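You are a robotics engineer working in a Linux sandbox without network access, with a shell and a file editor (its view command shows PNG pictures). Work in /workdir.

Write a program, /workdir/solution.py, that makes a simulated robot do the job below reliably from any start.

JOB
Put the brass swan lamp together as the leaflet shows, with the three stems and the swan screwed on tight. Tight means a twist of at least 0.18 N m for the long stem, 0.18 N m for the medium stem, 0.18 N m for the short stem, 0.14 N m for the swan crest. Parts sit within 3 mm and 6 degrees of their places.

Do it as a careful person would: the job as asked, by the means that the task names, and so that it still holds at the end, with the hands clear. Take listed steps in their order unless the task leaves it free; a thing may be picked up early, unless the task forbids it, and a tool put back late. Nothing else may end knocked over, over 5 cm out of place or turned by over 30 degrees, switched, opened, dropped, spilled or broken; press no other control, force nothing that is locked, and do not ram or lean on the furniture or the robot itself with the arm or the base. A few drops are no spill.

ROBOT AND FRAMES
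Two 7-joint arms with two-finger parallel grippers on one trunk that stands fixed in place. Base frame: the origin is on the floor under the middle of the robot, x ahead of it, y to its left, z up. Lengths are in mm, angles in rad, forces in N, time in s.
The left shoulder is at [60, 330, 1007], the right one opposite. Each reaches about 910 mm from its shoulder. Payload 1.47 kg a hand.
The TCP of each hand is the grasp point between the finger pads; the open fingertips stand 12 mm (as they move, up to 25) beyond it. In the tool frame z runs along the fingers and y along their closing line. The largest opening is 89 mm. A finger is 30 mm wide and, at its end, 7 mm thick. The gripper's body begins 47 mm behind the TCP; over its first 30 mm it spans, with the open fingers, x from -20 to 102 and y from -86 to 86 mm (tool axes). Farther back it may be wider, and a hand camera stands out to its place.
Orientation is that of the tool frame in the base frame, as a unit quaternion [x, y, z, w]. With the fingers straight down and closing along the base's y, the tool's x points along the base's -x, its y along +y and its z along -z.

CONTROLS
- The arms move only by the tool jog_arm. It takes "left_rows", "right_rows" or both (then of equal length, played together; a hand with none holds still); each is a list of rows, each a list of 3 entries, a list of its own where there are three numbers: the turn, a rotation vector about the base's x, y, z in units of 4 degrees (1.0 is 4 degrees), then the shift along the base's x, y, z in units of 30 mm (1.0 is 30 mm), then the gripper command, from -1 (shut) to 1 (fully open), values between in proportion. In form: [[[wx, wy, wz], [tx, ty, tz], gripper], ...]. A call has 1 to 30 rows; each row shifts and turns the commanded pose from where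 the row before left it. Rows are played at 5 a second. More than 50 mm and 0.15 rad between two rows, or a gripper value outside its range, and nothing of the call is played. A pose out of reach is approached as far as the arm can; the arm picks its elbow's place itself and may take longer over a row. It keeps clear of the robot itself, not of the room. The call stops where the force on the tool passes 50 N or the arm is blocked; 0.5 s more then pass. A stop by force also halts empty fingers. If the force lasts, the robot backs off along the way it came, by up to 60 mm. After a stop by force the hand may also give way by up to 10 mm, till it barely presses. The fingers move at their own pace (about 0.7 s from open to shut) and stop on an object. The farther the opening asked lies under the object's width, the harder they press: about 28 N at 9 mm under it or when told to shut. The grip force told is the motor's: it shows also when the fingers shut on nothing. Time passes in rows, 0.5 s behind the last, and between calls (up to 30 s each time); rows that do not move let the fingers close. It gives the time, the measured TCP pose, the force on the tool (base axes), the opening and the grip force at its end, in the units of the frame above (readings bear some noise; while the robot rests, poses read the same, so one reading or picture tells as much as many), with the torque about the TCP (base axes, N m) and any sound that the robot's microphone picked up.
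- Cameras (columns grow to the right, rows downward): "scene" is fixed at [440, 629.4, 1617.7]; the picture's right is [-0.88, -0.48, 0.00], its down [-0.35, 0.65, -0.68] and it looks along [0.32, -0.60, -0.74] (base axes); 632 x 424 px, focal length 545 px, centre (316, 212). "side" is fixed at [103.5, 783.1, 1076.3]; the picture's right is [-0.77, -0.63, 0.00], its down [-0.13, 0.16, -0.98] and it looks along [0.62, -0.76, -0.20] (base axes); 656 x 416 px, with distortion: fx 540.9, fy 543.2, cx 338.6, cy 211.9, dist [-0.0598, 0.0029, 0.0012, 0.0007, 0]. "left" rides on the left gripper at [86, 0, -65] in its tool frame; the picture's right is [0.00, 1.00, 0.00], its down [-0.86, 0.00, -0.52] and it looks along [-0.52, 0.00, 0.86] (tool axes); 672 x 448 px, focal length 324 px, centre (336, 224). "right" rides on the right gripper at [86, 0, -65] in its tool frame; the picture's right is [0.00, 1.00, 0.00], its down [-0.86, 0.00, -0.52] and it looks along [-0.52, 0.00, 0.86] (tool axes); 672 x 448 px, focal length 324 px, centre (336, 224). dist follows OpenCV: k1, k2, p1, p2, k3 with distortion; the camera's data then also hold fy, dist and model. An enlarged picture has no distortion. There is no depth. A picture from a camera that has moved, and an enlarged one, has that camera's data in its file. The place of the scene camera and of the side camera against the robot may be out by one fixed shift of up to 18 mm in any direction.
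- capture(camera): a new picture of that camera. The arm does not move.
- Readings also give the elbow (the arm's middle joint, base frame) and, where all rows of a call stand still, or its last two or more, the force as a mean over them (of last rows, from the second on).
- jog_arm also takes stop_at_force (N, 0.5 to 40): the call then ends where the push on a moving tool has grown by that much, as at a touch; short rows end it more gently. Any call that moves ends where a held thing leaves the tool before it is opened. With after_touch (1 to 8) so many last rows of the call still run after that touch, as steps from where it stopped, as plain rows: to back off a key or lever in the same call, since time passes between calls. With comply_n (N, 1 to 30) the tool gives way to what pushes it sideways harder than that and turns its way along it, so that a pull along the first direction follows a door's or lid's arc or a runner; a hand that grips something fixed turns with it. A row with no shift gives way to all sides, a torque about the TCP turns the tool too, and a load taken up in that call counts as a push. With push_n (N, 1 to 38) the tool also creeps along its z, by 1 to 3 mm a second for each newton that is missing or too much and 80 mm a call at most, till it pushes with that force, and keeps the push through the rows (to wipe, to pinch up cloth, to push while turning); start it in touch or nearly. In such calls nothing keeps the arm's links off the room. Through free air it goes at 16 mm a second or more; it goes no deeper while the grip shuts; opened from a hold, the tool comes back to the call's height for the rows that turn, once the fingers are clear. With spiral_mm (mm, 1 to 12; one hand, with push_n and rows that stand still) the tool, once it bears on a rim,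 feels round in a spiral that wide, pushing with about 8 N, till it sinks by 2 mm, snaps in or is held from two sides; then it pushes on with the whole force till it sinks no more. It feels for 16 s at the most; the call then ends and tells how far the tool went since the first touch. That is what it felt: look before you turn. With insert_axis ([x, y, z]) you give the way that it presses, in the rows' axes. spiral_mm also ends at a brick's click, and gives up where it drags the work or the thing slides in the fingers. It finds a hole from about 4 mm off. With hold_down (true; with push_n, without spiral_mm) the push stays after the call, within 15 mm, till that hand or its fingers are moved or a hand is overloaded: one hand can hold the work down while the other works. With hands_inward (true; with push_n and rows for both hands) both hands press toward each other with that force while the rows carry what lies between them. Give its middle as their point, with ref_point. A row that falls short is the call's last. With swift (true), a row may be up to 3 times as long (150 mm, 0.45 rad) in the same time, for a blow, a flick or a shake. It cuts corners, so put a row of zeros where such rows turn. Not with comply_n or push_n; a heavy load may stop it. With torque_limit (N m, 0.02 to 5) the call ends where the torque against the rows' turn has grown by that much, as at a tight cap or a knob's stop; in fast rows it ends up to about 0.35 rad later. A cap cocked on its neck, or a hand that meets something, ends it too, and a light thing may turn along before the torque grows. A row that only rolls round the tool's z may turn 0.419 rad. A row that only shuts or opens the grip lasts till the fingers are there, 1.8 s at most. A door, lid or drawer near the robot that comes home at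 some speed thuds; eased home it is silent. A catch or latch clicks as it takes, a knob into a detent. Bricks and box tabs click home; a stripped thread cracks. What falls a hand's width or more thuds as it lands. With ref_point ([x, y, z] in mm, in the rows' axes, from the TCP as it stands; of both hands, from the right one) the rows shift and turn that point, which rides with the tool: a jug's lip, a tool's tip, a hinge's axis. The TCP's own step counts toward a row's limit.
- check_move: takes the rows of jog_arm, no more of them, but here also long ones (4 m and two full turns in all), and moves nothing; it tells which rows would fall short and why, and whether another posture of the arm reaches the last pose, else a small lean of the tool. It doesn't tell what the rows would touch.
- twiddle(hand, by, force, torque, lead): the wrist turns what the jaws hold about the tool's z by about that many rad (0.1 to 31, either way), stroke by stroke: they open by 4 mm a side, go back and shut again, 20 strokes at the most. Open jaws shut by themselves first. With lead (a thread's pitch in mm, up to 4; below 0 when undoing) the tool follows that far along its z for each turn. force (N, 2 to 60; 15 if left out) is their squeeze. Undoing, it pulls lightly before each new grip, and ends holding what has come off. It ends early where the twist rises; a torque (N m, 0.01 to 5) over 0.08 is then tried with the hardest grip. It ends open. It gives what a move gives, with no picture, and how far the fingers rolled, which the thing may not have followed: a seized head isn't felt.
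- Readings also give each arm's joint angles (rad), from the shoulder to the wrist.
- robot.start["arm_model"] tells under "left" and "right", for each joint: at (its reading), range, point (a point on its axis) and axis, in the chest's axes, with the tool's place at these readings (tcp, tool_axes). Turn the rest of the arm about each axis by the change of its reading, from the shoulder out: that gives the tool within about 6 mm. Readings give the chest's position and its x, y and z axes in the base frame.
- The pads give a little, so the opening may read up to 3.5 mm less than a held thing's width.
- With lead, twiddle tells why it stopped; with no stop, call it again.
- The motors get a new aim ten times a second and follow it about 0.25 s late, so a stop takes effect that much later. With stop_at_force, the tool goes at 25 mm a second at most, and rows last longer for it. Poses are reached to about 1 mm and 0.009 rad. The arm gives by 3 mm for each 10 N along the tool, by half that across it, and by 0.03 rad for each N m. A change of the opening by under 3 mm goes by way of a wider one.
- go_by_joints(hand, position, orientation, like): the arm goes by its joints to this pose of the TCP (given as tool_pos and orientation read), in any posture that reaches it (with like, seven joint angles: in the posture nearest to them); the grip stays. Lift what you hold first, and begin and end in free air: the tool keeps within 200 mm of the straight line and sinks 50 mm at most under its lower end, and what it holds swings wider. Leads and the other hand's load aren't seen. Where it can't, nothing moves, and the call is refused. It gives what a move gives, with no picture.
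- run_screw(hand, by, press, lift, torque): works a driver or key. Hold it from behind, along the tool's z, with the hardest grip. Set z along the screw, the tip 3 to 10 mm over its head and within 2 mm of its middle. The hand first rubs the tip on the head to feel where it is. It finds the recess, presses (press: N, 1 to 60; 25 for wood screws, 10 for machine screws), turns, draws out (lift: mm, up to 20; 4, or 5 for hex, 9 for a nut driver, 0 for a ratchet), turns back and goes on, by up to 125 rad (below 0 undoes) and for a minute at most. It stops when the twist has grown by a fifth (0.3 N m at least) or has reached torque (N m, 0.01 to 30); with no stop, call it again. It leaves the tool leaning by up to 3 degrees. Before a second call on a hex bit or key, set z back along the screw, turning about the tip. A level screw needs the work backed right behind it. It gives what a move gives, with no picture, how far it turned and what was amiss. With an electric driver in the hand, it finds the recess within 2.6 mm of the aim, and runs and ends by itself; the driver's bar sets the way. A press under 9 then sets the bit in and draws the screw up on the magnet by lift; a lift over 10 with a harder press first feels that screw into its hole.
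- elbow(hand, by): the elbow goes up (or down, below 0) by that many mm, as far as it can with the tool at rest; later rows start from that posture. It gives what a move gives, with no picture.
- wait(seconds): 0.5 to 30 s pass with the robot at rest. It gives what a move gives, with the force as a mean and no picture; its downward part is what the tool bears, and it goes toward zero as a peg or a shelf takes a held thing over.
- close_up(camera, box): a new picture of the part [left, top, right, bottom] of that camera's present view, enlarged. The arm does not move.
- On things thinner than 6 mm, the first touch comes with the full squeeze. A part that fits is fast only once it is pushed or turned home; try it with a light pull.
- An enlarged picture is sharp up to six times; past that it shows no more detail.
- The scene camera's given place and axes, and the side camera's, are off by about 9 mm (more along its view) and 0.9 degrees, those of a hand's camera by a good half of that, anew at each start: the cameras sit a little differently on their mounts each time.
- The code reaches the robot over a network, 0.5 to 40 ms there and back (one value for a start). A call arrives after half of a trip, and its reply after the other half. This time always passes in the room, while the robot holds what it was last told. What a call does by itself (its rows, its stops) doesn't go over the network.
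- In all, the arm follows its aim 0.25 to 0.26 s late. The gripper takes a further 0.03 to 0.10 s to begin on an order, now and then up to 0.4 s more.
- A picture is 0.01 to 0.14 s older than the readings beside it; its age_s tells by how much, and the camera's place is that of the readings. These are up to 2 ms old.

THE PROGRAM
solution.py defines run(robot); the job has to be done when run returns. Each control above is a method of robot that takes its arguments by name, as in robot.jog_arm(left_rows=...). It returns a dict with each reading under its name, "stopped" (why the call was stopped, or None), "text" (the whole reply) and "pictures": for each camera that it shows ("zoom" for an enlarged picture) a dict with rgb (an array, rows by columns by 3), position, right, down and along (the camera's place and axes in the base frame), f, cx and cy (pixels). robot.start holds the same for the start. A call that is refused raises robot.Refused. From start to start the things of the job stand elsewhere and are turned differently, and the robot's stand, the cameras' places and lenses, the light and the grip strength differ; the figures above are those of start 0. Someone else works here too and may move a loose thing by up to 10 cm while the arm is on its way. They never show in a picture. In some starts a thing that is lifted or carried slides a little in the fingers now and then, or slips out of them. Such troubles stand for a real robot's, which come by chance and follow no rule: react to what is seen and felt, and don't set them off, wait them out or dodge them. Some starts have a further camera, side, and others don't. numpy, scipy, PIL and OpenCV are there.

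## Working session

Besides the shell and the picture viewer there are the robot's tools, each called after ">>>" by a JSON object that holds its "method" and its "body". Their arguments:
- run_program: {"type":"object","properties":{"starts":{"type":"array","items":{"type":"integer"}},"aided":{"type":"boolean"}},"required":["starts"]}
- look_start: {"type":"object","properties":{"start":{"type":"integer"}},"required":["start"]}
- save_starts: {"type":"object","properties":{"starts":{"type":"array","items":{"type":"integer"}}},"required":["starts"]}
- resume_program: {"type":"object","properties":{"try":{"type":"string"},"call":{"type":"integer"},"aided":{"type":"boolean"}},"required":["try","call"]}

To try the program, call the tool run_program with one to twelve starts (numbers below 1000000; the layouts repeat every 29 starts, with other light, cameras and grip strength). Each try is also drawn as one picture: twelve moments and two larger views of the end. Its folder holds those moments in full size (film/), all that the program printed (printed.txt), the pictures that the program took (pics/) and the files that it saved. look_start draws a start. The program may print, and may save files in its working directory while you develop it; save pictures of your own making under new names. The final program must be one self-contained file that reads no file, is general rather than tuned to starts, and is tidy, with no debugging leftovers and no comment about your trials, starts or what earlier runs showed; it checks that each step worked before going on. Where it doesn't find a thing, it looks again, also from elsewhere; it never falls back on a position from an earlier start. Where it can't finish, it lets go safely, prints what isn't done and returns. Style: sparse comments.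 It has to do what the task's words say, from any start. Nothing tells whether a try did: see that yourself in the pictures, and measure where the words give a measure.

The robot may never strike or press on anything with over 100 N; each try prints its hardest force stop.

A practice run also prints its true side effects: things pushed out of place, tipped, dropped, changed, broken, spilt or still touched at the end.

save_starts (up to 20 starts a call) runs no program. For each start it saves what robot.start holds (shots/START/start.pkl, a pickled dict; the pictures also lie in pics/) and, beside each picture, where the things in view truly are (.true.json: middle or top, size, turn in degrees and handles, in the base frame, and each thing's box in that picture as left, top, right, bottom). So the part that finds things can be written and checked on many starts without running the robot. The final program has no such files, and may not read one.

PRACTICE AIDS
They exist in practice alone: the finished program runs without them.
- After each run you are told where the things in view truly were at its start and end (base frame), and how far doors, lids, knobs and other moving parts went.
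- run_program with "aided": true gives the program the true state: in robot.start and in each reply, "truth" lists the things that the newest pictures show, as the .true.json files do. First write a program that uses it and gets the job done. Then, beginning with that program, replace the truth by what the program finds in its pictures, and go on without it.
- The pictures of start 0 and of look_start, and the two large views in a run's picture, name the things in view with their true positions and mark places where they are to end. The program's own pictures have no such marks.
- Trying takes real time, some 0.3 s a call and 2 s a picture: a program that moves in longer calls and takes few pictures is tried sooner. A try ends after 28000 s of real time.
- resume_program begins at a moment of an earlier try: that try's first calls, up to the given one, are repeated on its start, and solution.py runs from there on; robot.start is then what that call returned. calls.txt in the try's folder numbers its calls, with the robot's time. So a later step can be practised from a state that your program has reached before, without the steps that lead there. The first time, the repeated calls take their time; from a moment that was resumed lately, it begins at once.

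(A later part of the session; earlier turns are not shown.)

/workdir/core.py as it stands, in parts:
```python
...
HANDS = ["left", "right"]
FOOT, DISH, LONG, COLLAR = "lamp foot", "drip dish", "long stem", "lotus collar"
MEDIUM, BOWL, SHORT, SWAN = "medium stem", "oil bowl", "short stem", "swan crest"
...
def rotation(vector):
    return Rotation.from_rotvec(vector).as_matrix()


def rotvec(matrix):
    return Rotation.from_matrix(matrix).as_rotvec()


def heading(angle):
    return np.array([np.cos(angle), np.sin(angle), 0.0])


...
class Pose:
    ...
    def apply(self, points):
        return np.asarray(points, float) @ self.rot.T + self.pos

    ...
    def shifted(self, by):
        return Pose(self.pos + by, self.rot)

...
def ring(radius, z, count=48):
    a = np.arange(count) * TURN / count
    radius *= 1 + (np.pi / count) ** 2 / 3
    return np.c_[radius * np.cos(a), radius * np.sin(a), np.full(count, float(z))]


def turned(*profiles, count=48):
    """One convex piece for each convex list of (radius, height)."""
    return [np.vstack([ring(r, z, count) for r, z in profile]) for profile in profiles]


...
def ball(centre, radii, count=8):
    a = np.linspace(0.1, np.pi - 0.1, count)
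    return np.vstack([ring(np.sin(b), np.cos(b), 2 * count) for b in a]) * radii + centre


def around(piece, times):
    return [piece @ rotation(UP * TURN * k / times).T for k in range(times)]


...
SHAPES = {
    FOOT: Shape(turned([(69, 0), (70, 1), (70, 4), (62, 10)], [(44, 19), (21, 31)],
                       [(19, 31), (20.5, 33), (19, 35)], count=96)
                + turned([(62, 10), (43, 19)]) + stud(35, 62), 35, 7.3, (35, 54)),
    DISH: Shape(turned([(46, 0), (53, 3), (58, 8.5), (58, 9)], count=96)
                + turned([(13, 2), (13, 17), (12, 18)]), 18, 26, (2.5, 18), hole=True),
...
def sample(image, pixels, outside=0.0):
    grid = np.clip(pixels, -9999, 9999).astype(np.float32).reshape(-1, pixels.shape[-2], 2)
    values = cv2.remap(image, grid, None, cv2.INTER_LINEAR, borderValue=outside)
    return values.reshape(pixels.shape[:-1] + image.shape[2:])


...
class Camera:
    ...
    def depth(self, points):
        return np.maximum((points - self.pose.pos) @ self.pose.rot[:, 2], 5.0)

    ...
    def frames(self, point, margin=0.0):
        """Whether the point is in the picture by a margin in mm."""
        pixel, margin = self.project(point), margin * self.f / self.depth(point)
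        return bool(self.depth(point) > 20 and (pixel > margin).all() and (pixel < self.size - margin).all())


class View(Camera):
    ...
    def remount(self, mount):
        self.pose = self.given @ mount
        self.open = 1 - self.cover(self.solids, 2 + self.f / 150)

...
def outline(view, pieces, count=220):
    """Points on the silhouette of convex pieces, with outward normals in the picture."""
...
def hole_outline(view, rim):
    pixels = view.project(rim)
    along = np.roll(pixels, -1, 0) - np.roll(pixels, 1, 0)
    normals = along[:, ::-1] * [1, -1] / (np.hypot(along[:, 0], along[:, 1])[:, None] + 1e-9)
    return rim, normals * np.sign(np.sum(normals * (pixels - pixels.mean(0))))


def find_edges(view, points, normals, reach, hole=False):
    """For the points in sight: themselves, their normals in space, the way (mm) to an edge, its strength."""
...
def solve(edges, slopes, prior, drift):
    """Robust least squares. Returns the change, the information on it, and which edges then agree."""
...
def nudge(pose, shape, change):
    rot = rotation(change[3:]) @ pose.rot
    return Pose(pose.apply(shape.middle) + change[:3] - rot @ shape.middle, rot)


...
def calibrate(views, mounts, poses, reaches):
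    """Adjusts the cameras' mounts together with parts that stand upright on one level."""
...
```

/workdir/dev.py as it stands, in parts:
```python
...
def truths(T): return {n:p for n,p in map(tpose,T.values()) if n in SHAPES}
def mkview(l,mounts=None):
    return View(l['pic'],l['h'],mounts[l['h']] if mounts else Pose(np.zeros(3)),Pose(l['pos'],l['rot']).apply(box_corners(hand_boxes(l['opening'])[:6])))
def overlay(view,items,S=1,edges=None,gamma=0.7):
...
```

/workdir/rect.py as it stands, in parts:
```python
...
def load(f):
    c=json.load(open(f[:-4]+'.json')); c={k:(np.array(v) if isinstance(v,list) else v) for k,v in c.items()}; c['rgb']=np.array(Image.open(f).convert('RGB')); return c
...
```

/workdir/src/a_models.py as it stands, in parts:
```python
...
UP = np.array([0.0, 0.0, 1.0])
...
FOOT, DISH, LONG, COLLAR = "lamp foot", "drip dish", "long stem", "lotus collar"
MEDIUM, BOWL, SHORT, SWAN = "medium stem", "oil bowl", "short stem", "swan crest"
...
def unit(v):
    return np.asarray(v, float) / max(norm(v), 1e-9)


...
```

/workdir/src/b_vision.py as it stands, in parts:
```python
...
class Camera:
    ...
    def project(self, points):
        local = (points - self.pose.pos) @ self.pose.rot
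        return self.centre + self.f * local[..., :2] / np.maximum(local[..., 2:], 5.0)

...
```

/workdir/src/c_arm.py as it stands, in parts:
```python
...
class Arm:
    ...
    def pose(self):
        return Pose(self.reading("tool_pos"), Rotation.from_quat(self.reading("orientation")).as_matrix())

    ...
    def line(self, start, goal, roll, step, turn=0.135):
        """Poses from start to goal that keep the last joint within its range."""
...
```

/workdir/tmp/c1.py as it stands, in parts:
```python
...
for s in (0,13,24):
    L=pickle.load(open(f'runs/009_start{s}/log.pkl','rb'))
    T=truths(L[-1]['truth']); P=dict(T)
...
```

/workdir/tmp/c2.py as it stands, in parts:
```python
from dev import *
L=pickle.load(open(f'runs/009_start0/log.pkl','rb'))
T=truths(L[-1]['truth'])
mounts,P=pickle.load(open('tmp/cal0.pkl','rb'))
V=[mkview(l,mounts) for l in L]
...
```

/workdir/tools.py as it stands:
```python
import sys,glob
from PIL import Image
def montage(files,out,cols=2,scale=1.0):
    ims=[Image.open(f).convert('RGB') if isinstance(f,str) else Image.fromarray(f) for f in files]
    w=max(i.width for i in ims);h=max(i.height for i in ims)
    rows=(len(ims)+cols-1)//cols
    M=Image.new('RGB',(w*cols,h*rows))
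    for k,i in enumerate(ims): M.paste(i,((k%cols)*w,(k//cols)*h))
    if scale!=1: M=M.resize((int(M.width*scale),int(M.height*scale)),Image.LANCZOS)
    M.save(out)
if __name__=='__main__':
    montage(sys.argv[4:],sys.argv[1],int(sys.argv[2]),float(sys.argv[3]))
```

View /workdir/tmp/a.png

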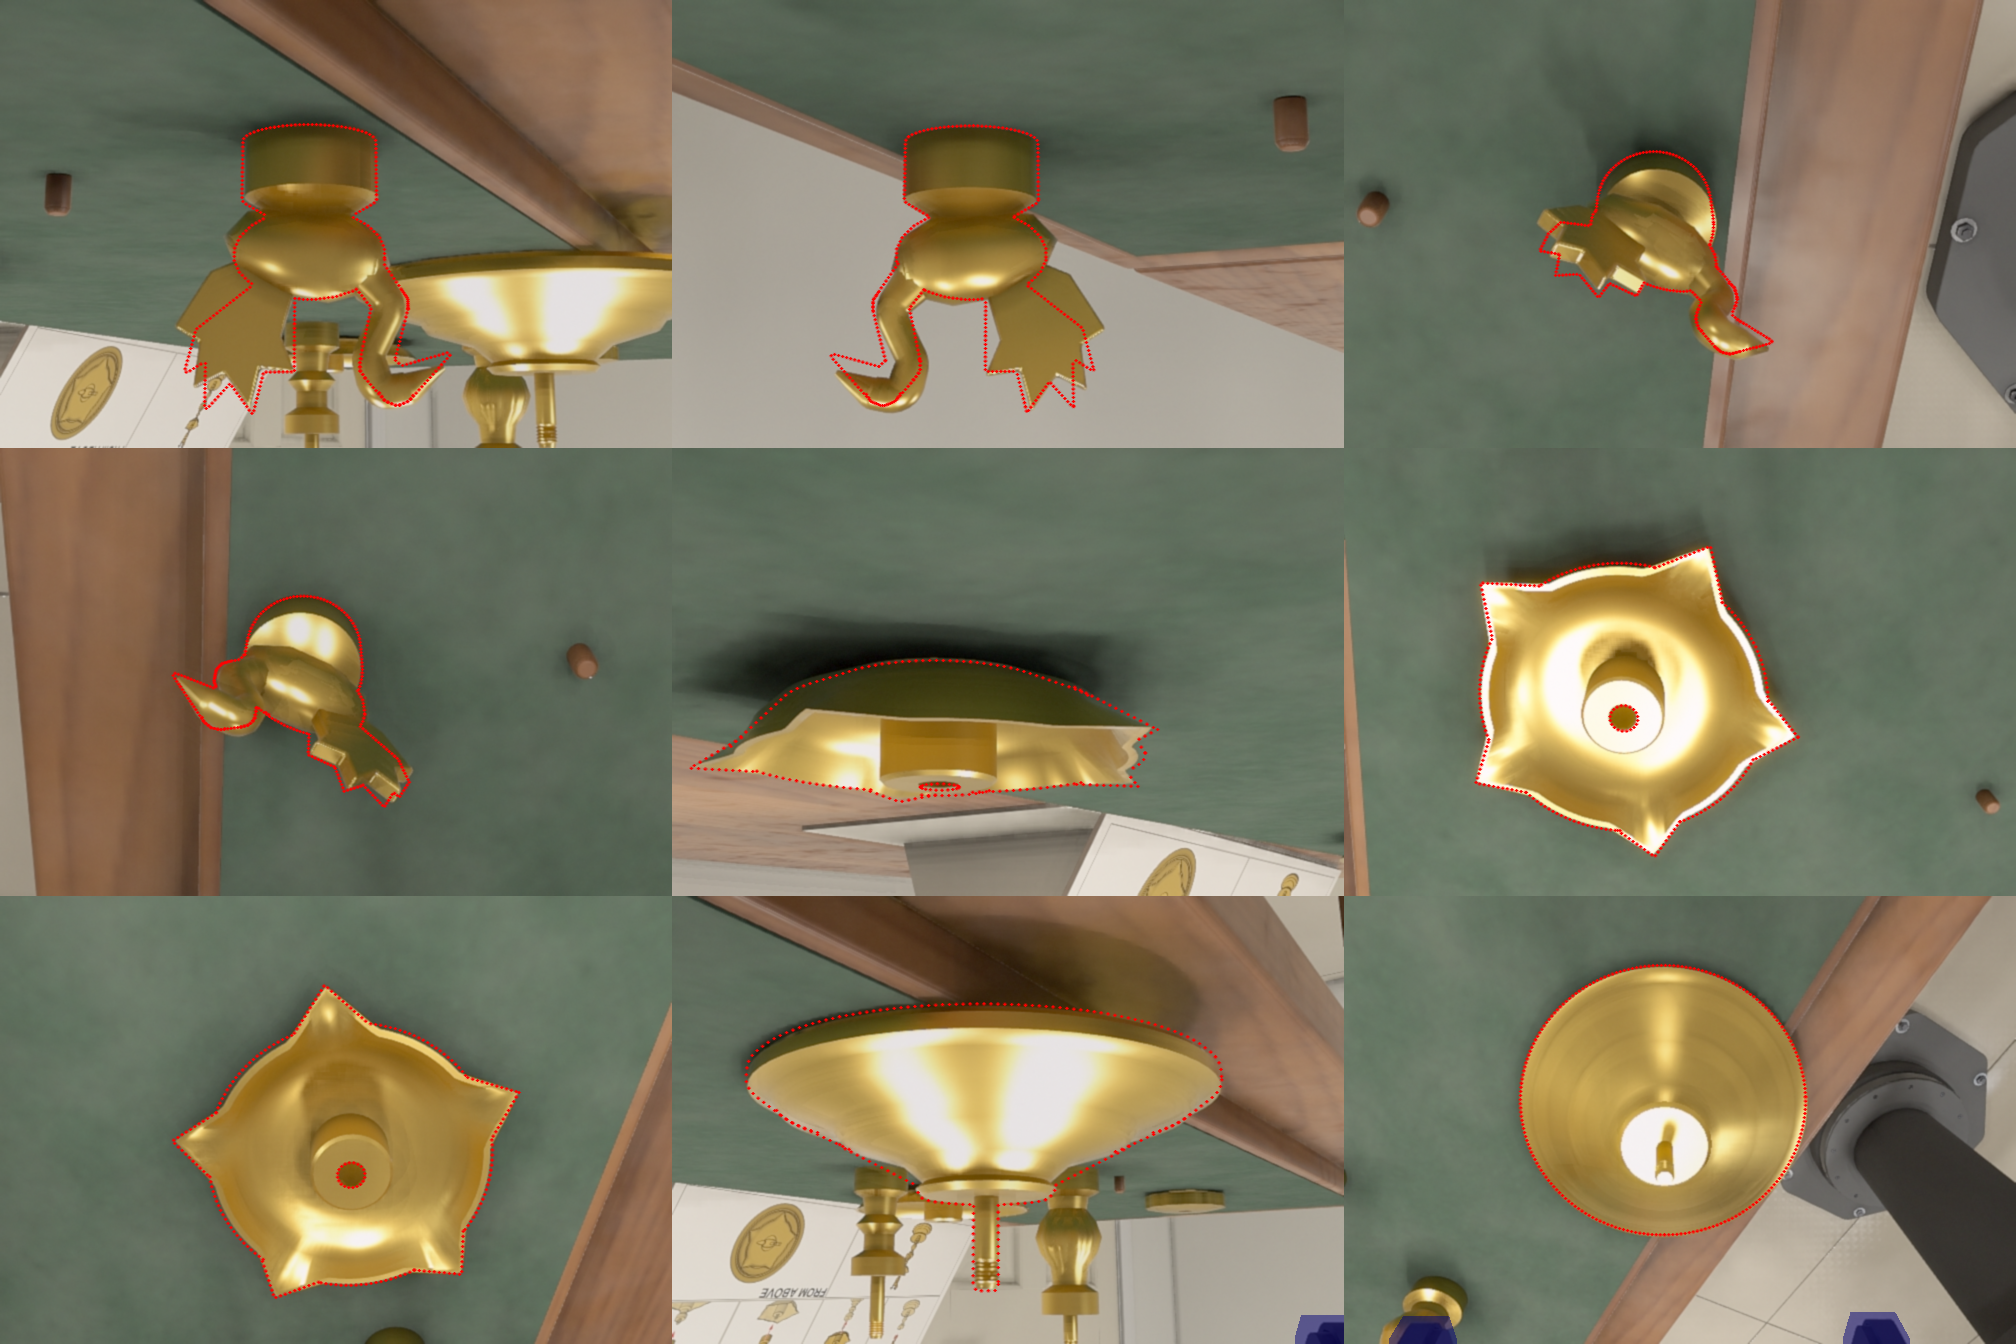

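View /workdir/tmp/b.png

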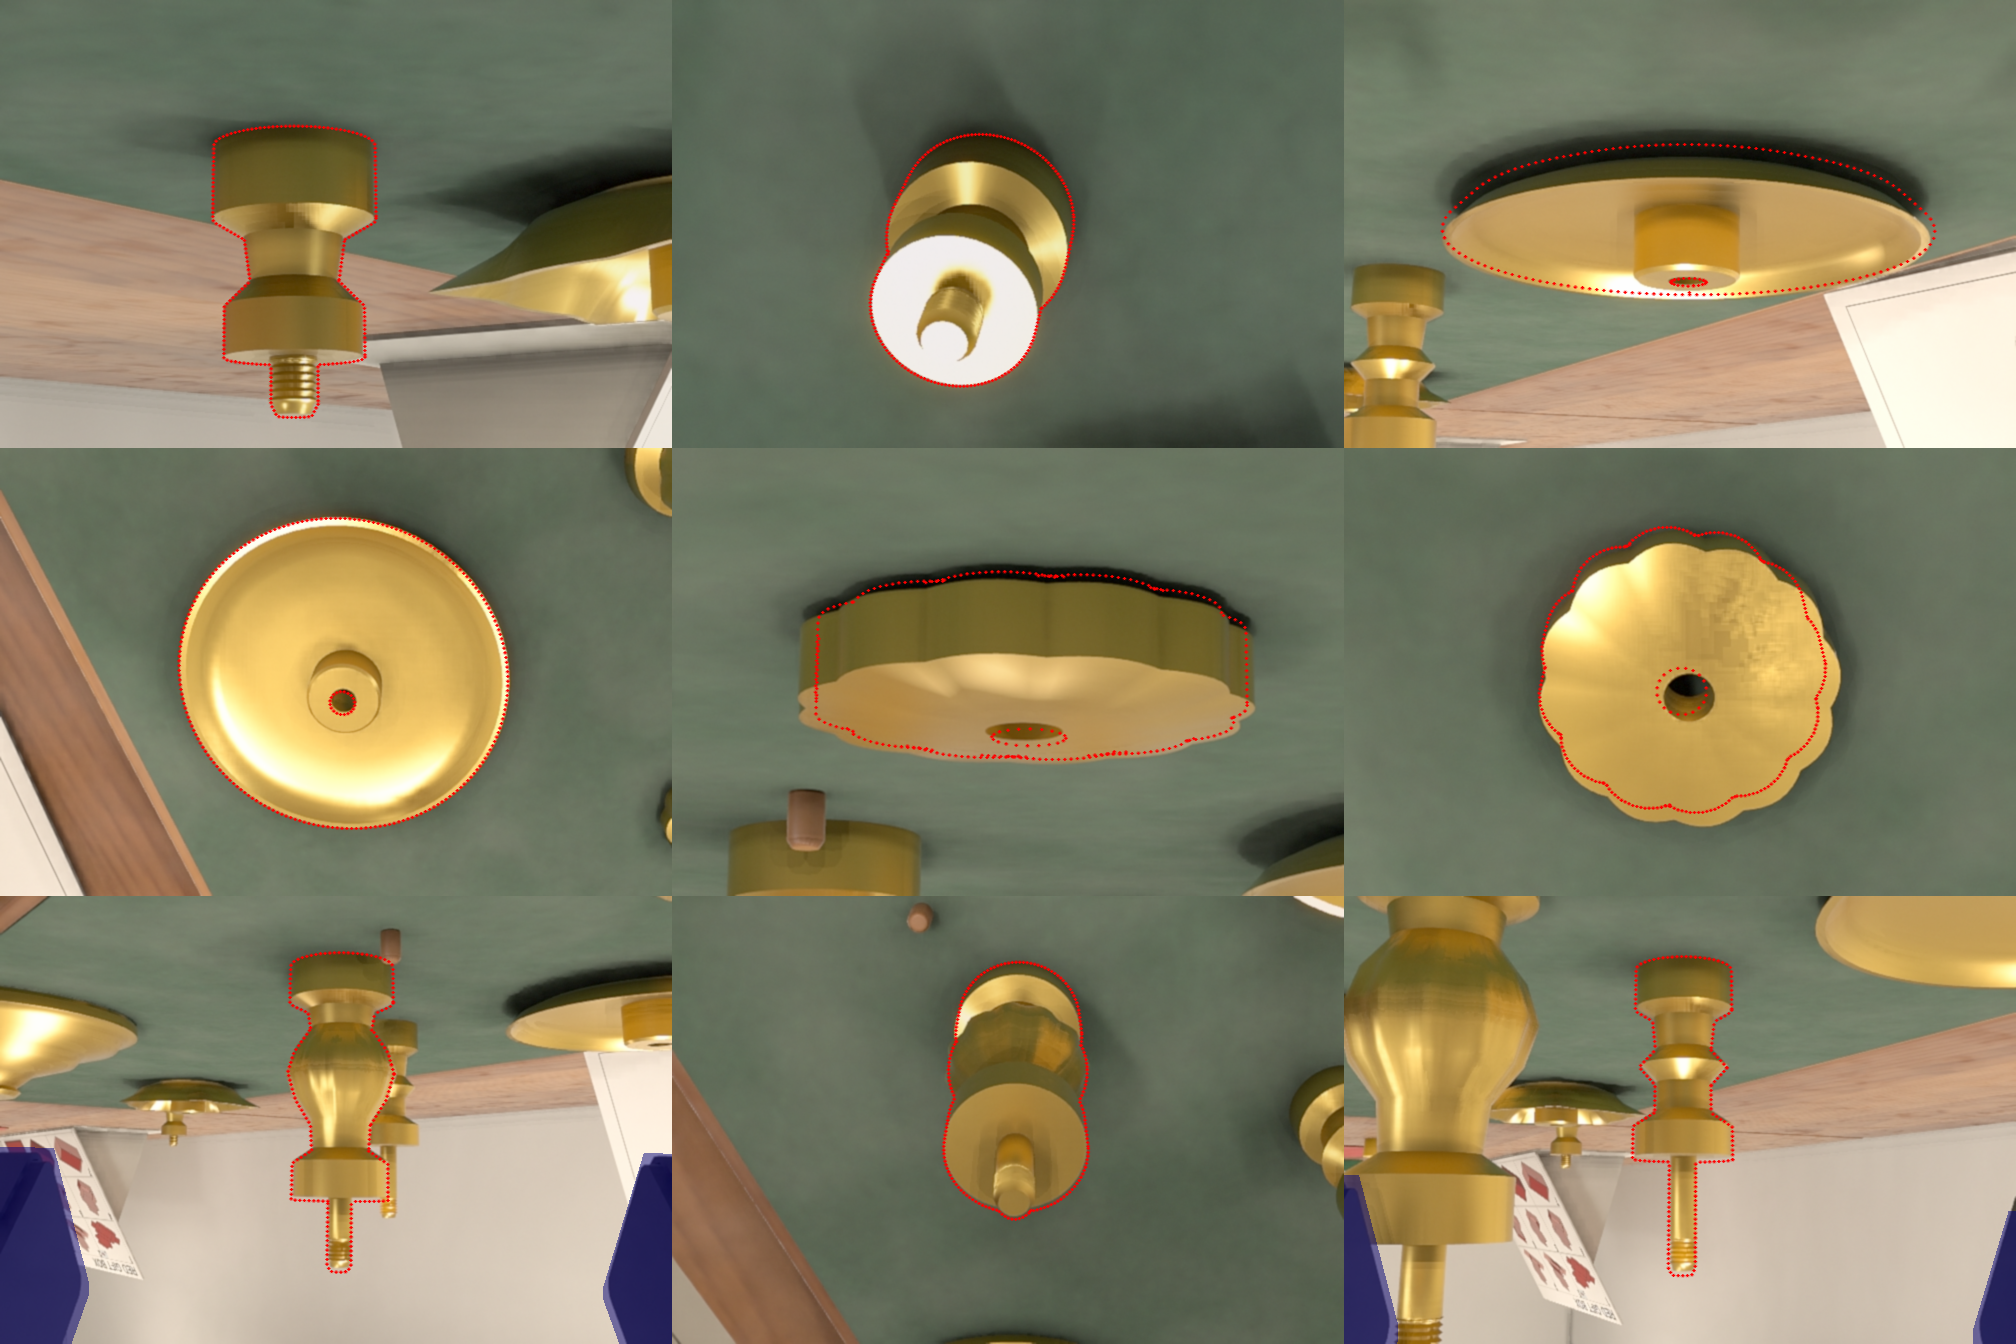

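```bash
cd /workdir && cat > tmp/c3.py <<'E'
from dev import *
L=pickle.load(open(f'runs/009_start0/log.pkl','rb'))
mounts,P=pickle.load(open('tmp/cal0.pkl','rb'))
def rect(v,P,u,w,h0,h1,S):
    a,b=np.meshgrid(np.arange(-w*S,w*S)/S,h1-np.arange((h1-h0)*S)/S)
    Q=P+a[...,None]*u+b[...,None]*UP
    m=v.project(Q).astype(np.float32)
    im=cv2.remap(v.rgb,m[...,0],m[...,1],cv2.INTER_CUBIC).clip(0,255)
    im=(255*(im/255.)**0.6).astype(np.uint8); o=im.copy()
    for x in range(-w,w):
        if x%5==0: cv2.line(o,((x+w)*S,0),((x+w)*S,9999),(0,255,255),1)
    for z in range(h0,h1):
        if z%5==0: cv2.line(o,(0,(h1-z)*S),(9999,(h1-z)*S),(0,255,255),1)
    im=(im*0.7+o*0.3).astype(np.uint8)
    for z in range(h0,h1):
        if z%10==0: cv2.putText(im,str(z),(0,(h1-z)*S),0,0.5,(255,255,255))
    for x in range(-w,w):
        if x%10==0: cv2.putText(im,str(x),((x+w)*S,12),0,0.5,(255,255,255))
    return im
montage([rect(mkview(L[i],mounts),P[SWAN].pos,P[SWAN].rot[:,0],30,-3,57,15) for i in (14,15)],'tmp/a.png',2)
ims=[]
for i,n in ((21,FOOT),(18,BOWL),(27,DISH)):
    v=mkview(L[i],mounts); d=unit(np.cross(P[n].pos-v.pose.pos,UP))
    ims.append(rect(v,P[n].pos,d,75,-15 if n!=FOOT else -5,42 if n==FOOT else 28,11))
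cv2.imwrite('tmp/b.png',np.vstack(ims)[...,::-1])
E
./py tmp/c3.py
```

```text
(no output)
```

View /workdir/tmp/a.png

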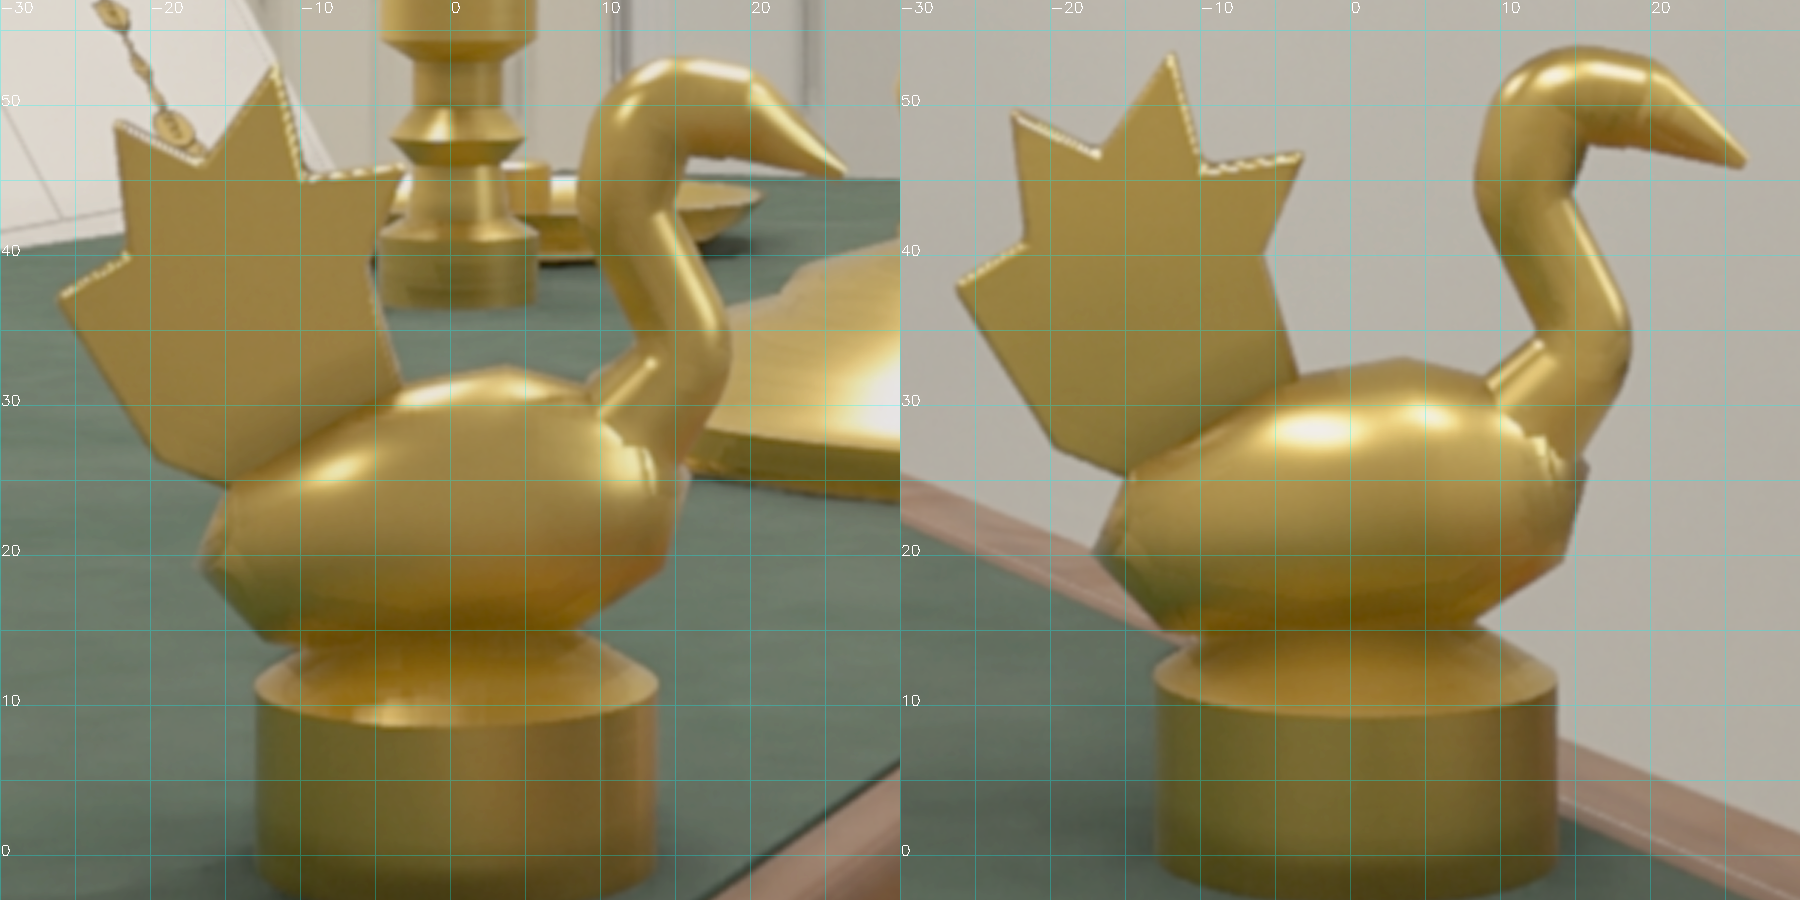

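```bash
cd /workdir && cat > tmp/dims.py <<'E'
from dev import *
import core
D=dict(fr=70,fr0=69,fz0=1,fz1=5,fr2=62,fz2=10,fr3=44,fz3=19,fr4=32,fz4=24,fr5=20,fz5=31,fr6=20,sr=3.55,
 dr=58,dz=10.5,dr0=46,dz0=2,dr1=54,dz1=5.5,dz2=9.5,hr=4.25,
 cr=26,cl=8,cz0=1,cz1=9.5,
 br=44.5,bz=16,bs=56,bsz=16.5,bw=11,br0=24,bz0=0,br1=35,bz1=5,
 l1=15.3,l2=17.1,l3=14.5,lb=17,lt=15,mb=14,mk=12.5,sb=13,st=11,wb=13.5,wy=8,ty=2.0,nr=3.2)
def build(d):
    g=type('G',(),d)
    def stud(lo,hi): return turned([(g.sr,lo),(g.sr,hi-1.8),(2.7,hi)],count=24)
    neck=[(10.5,27),(15,34),(11,44),(12.3,48.7),(15,50.3),(19,49.7)]
    joints=[ball([x,0,z],g.nr,8) for x,z in neck]+[ball([25.6,0,46.1],0.4,4)]
    tail=[[(-26.3,38),(-20,27),(-12,23.8),(-3.8,31.5),(-6,40),(-17,43.4)],[(-22.7,49.3),(-21.6,35),(-10,44.2)],[(-12.3,53.3),(-20,43),(-9,41)],[(-3.7,46.6),(-16,45.1),(-7.5,35.7)]]
    body=np.array([(-17.5,20),(-15,25.3),(-3.8,31.7),(3,33),(9.5,31.5),(15.3,26),(13.7,19.7),(8,15.5),(-3,13),(-13,14.8)])-(-1,23)
    body=np.array([(x*np.cos(b)-1,g.wy*np.sin(b),z*np.cos(b)+23) for x,z in body for b in np.linspace(-1.4,1.4,9)])
    return {FOOT:turned([(g.fr0,0),(g.fr,g.fz0),(g.fr,g.fz1),(g.fr2,g.fz2)],[(g.fr2,g.fz2),(g.fr3,g.fz3),(g.fr4,g.fz4)],[(g.fr4,g.fz4),(g.fr5,g.fz5)],[(19,31),(g.fr6,33),(19,35)],count=96)+stud(35,62),
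     DISH:turned([(g.dr0,g.dz0),(g.dr1,g.dz1),(g.dr,g.dz2),(g.dr,g.dz)],count=96)+turned([(13,0),(13,17),(12,18)]),
     COLLAR:turned([(23.5,g.cz0),(23.5,g.cz1),(8,12)],count=24)+around(turned([(g.cl,g.cz0),(g.cl,g.cz1)],count=24)[0]+(g.cr-g.cl)*heading(np.pi/12),12),
     BOWL:turned([(g.br0,g.bz0),(g.br1,g.bz1),(g.br,g.bz)],count=60)+turned([(13,4),(13,21),(12,22)])+around(np.array([(0,-g.bs,g.bsz),(g.bw,-43,g.bz),(-g.bw,-43,g.bz),(0,-35,5)],float),5),
     LONG:turned([(g.lb,0),(g.lb,12),(11,15)],[(11,15),(10,21)],[(10,21),(g.l1,29),(g.l2,35.5),(g.l3,44),(9.5,52)],[(9.5,52),(9,60)],[(9,60),(g.lt,64),(g.lt,75)])+stud(75,96),
     MEDIUM:turned([(g.mb,0),(g.mb,12),(9,15)],[(9,15),(8,24)],[(8,24),(g.mk,29),(8,34)],[(8,34),(8,42)],[(8,42),(g.mb,46),(g.mb,55)])+stud(55,86),
     SHORT:turned([(g.sb,0),(g.sb,12),(8,15)],[(8,15),(7,22)],[(7,22),(g.st,26),(g.st,34)])+stud(34,43),
     SWAN:turned([(g.wb,0),(g.wb,12),(7,16)])+[body]+[np.vstack(p) for p in zip(joints,joints[1:])]+[np.array([(x,y,z) for x,z in f for y in (-g.ty,g.ty)]) for f in tail]}
K=list(D); D0=dict(D)
class Wrap:
    def __init__(s,v): s.v=v
    def project(s,p): return s.v.project(p[...,:3])
S=[]
for s in (0,13,24):
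    L=pickle.load(open(f'runs/009_start{s}/log.pkl','rb'))
    T=truths(L[-1]['truth']); P=dict(T); P[BOWL]=P[BOWL].shifted([5,0,0])
    mounts={h:Pose(np.zeros(3)) for h in HANDS}
    V=[mkview(l) for l in L]
    B=build(D)
    for n in B: SHAPES[n].pieces=B[n]
    calibrate(V[:14],mounts,P,(10,8,5,3,2)); calibrate(V,mounts,P,(4,3,2))
    S.append((V,mounts,P,T))
N=len(K)+len(S)*38; bloom=np.zeros(len(S))
for it,reach in enumerate((3,3,2,2,1.5,1.5,1,1,1,1)):
    B=build(D); dB=[build({**D,k:D[k]+0.01}) for k in K]
    A=[];b=[];w=[];gr=[]
    for si,(V,mounts,P,T) in enumerate(S):
        o=len(K)+si*38
        for k,n in enumerate(P):
            p=P[n]; piv=p.apply(SHAPES[n].middle)
            pcs=[np.hstack([p.apply(q)]+[(d[n][j]-q)@p.rot.T*100 for d in dB]) for j,q in enumerate(B[n])]
            for v in V:
                if not v.frames(piv): continue
                g=v.depth(piv)/v.f
                sets=[outline(Wrap(v),pcs)+(False,)]
                if SHAPES[n].hole is not None and g<0.5 and reach<2.5:
                    pts,nr=hole_outline(v,p.apply(ring(D['hr'],SHAPES[n].rise,40))); ex=np.zeros((40,len(K),3)); ex[:,K.index('hr')]=ring(1,0,40)@p.rot.T
                    sets.append((np.hstack([pts,ex.reshape(40,-1)]),nr,True))
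                for pts,nr,hole in sets:
                    seen=sample(v.open,v.project(pts[:,:3]))>0.99; pts,nr=pts[seen],nr[seen]
                    if not len(pts): continue
                    q,n3,way,st=find_edges(v,pts[:,:3],nr,reach,hole)
                    r=np.zeros((len(q),N)); r[:,:len(K)]=np.einsum('ikj,ij->ik',pts[:,3:].reshape(len(q),-1,3),n3)
                    r[:,[o+14+3*k,o+15+3*k,o+12,o+16+3*k]]=np.c_[n3,np.cross(q-piv,n3)][:,[0,1,2,5]]
                    f=o+6*HANDS.index(v.hand); r[:,f:f+6]=-np.c_[n3,np.cross(q-v.pose.pos,n3)]@np.kron(np.eye(2),v.pose.rot)
                    r[:,o+13]=g*(-1 if hole else 1)
                    A.append(r);b.append(way);w.append(st);gr.append(np.full(len(q),g))
    A=np.vstack(A);b,w,gr=map(np.concatenate,(b,w,gr))
    pr=1/np.array([1.5]*len(K)+([5,5,5,.01,.01,.01]*2+[0.02,1]+[20,20,.3]*8)*len(S))**2
    dr=np.zeros(N); dr[:len(K)]=[D[k]-D0[k] for k in K]
    for si,(V,mounts,P,T) in enumerate(S): dr[len(K)+si*38+12]=P[FOOT].pos[2]-758
    x=np.zeros(N)
    for so in (.8,.4,.2,.15):
        W=A.T*(w/(1+((b-A@x)/np.maximum(so*reach,.5*gr))**2)/(0.15+gr)**2); H=W@A+np.diag(pr); x=np.linalg.solve(H,W@b-pr*dr)
    for k,dx in zip(K,x): D[k]+=dx
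    for si,(V,mounts,P,T) in enumerate(S):
        c=x[len(K)+si*38:][:38]; bloom[si]=c[13]
        for h,st in zip(HANDS,c[:12].reshape(2,6)): mounts[h]=mounts[h]@Pose(st[:3],rotation(st[3:]))
        for n,(a,bb,y) in zip(list(P),c[14:].reshape(-1,3)): P[n]=nudge(P[n],SHAPES[n],np.array([a,bb,c[12],0,0,y]))
        for v in V: v.remount(mounts[v.hand])
    print(reach,np.median(np.abs((b-A@x)/gr)[w>.5]),bloom)
sd=np.sqrt(np.diag(np.linalg.inv(H)))
print({k:f'{D[k]:.2f}±{s:.2f}' for k,s in zip(K,sd)})
for V,mounts,P,T in S:
    for h in HANDS: print(h,mounts[h].pos,np.degrees(rotvec(mounts[h].rot)))
    print([ (P[n].pos-T[n].pos)[:2] for n in P], np.degrees(rotvec(P[COLLAR].rot@T[COLLAR].rot.T)))
B=build(D)
for n in B: SHAPES[n].pieces=B[n]
V,mounts,P,T=S[0]; L=pickle.load(open(f'runs/009_start0/log.pkl','rb'))
pickle.dump([s[1:3] for s in S],open('tmp/calS.pkl','wb'))
ims=[overlay(v,[(SHAPES[n],P[n]) for n in P if n in l['tag']]) for v,l in zip(V,L)]
montage([ims[i] for i in (15,16,18,19,21,27,28,30,31)],'tmp/a.png',3,1)
E
time ./py tmp/dims.py
```

```text
3 0.41100572353277093 [0.51 0.26 0.3 ]
3 0.3930888803011479 [0.5  0.26 0.3 ]
2 0.38569241436186974 [0.5  0.23 0.27]
2 0.38468738763761345 [0.5  0.23 0.28]
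1.5 0.37745056947615574 [0.48 0.2  0.24]
1.5 0.37633319259853476 [0.48 0.2  0.24]
1 0.36711879613508475 [0.45 0.17 0.21]
1 0.36757714870821884 [0.45 0.17 0.21]
1 0.3667665558815065 [0.45 0.17 0.21]
1 0.367024224621308 [0.45 0.17 0.21]
{'fr': '70.36±0.04', 'fr0': '68.75±0.08', 'fz0': '4.50±0.29', 'fz1': '5.24±0.09', 'fr2': '61.93±1.19', 'fz2': '11.00±0.62', 'fr3': '43.66±1.42', 'fz3': '17.84±0.57', 'fr4': '30.25±1.05', 'fz4': '21.78±0.54', 'fr5': '18.84±1.27', 'fz5': '29.23±0.89', 'fr6': '19.79±0.41', 'sr': '3.59±0.03', 'dr': '58.46±0.03', 'dz': '9.74±0.14', 'dr0': '44.97±0.85', 'dz0': '2.23±0.31', 'dr1': '52.97±0.95', 'dz1': '5.94±0.53', 'dz2': '10.66±0.06', 'hr': '4.49±0.03', 'cr': '26.45±0.03', 'cl': '11.17±0.23', 'cz0': '2.10±0.04', 'cz1': '9.95±0.04', 'br': '44.54±0.04', 'bz': '16.31±0.06', 'bs': '55.88±0.08', 'bsz': '16.52±0.10', 'bw': '13.23±0.09', 'br0': '23.13±0.91', 'bz0': '-0.85±0.29', 'br1': '34.68±0.34', 'bz1': '3.76±0.24', 'l1': '15.69±0.12', 'l2': '17.30±0.05', 'l3': '14.76±0.12', 'lb': '16.93±0.03', 'lt': '14.93±0.03', 'mb': '13.91±0.02', 'mk': '12.47±0.08', 'sb': '12.90±0.02', 'st': '10.99±0.03', 'wb': '13.35±0.03', 'wy': '7.47±0.10', 'ty': '1.59±0.04', 'nr': '3.25±0.03'}
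left [-1.62 -0.11 -7.99] [-0.13  0.22 -0.4 ]
right [ 1.89 -6.3  -1.43] [0.23 1.28 0.09]
[array([-0.82, -0.18]), array([-0.87,  0.01]), array([-0.51,  0.26]), array([ 5.02, -0.32]), array([-0.55,  0.33]), array([-0.98,  0.22]), array([ 0.05, -0.09]), array([-2.21, -0.2 ])] [ 0.  0. 15.]
left [ 4.11 -5.75 -5.54] [-0.06 -0.24  0.48]
right [ 4.34 -0.78  8.27] [0.42 0.25 0.12]
[array([ 0.09, -0.32]), array([0.36, 0.08]), array([-0.78,  0.28]), array([ 4.62, -0.56]), array([ 0.02, -0.12]), array([-0.01, -0.07]), array([-0.47, -0.6 ]), array([-0.36, -1.36])] [  0.     0.   -15.11]
left [ 1.38  2.89 -0.31] [-0.18 -0.27  0.09]
right [ 2.59 -0.53 -2.64] [-0.46 -0.21  0.02]
[array([-0.15,  0.36]), array([ 0.95, -0.03]), array([0.93, 0.24]), array([5.81, 0.07]), array([0.34, 0.31]), array([0.55, 0.44]), array([0.62, 0.7 ]), array([-1.49, -0.52])] [ 0.    0.   14.65]
real	0m12.249s
user	0m11.448s
sys	0m0.728s
```

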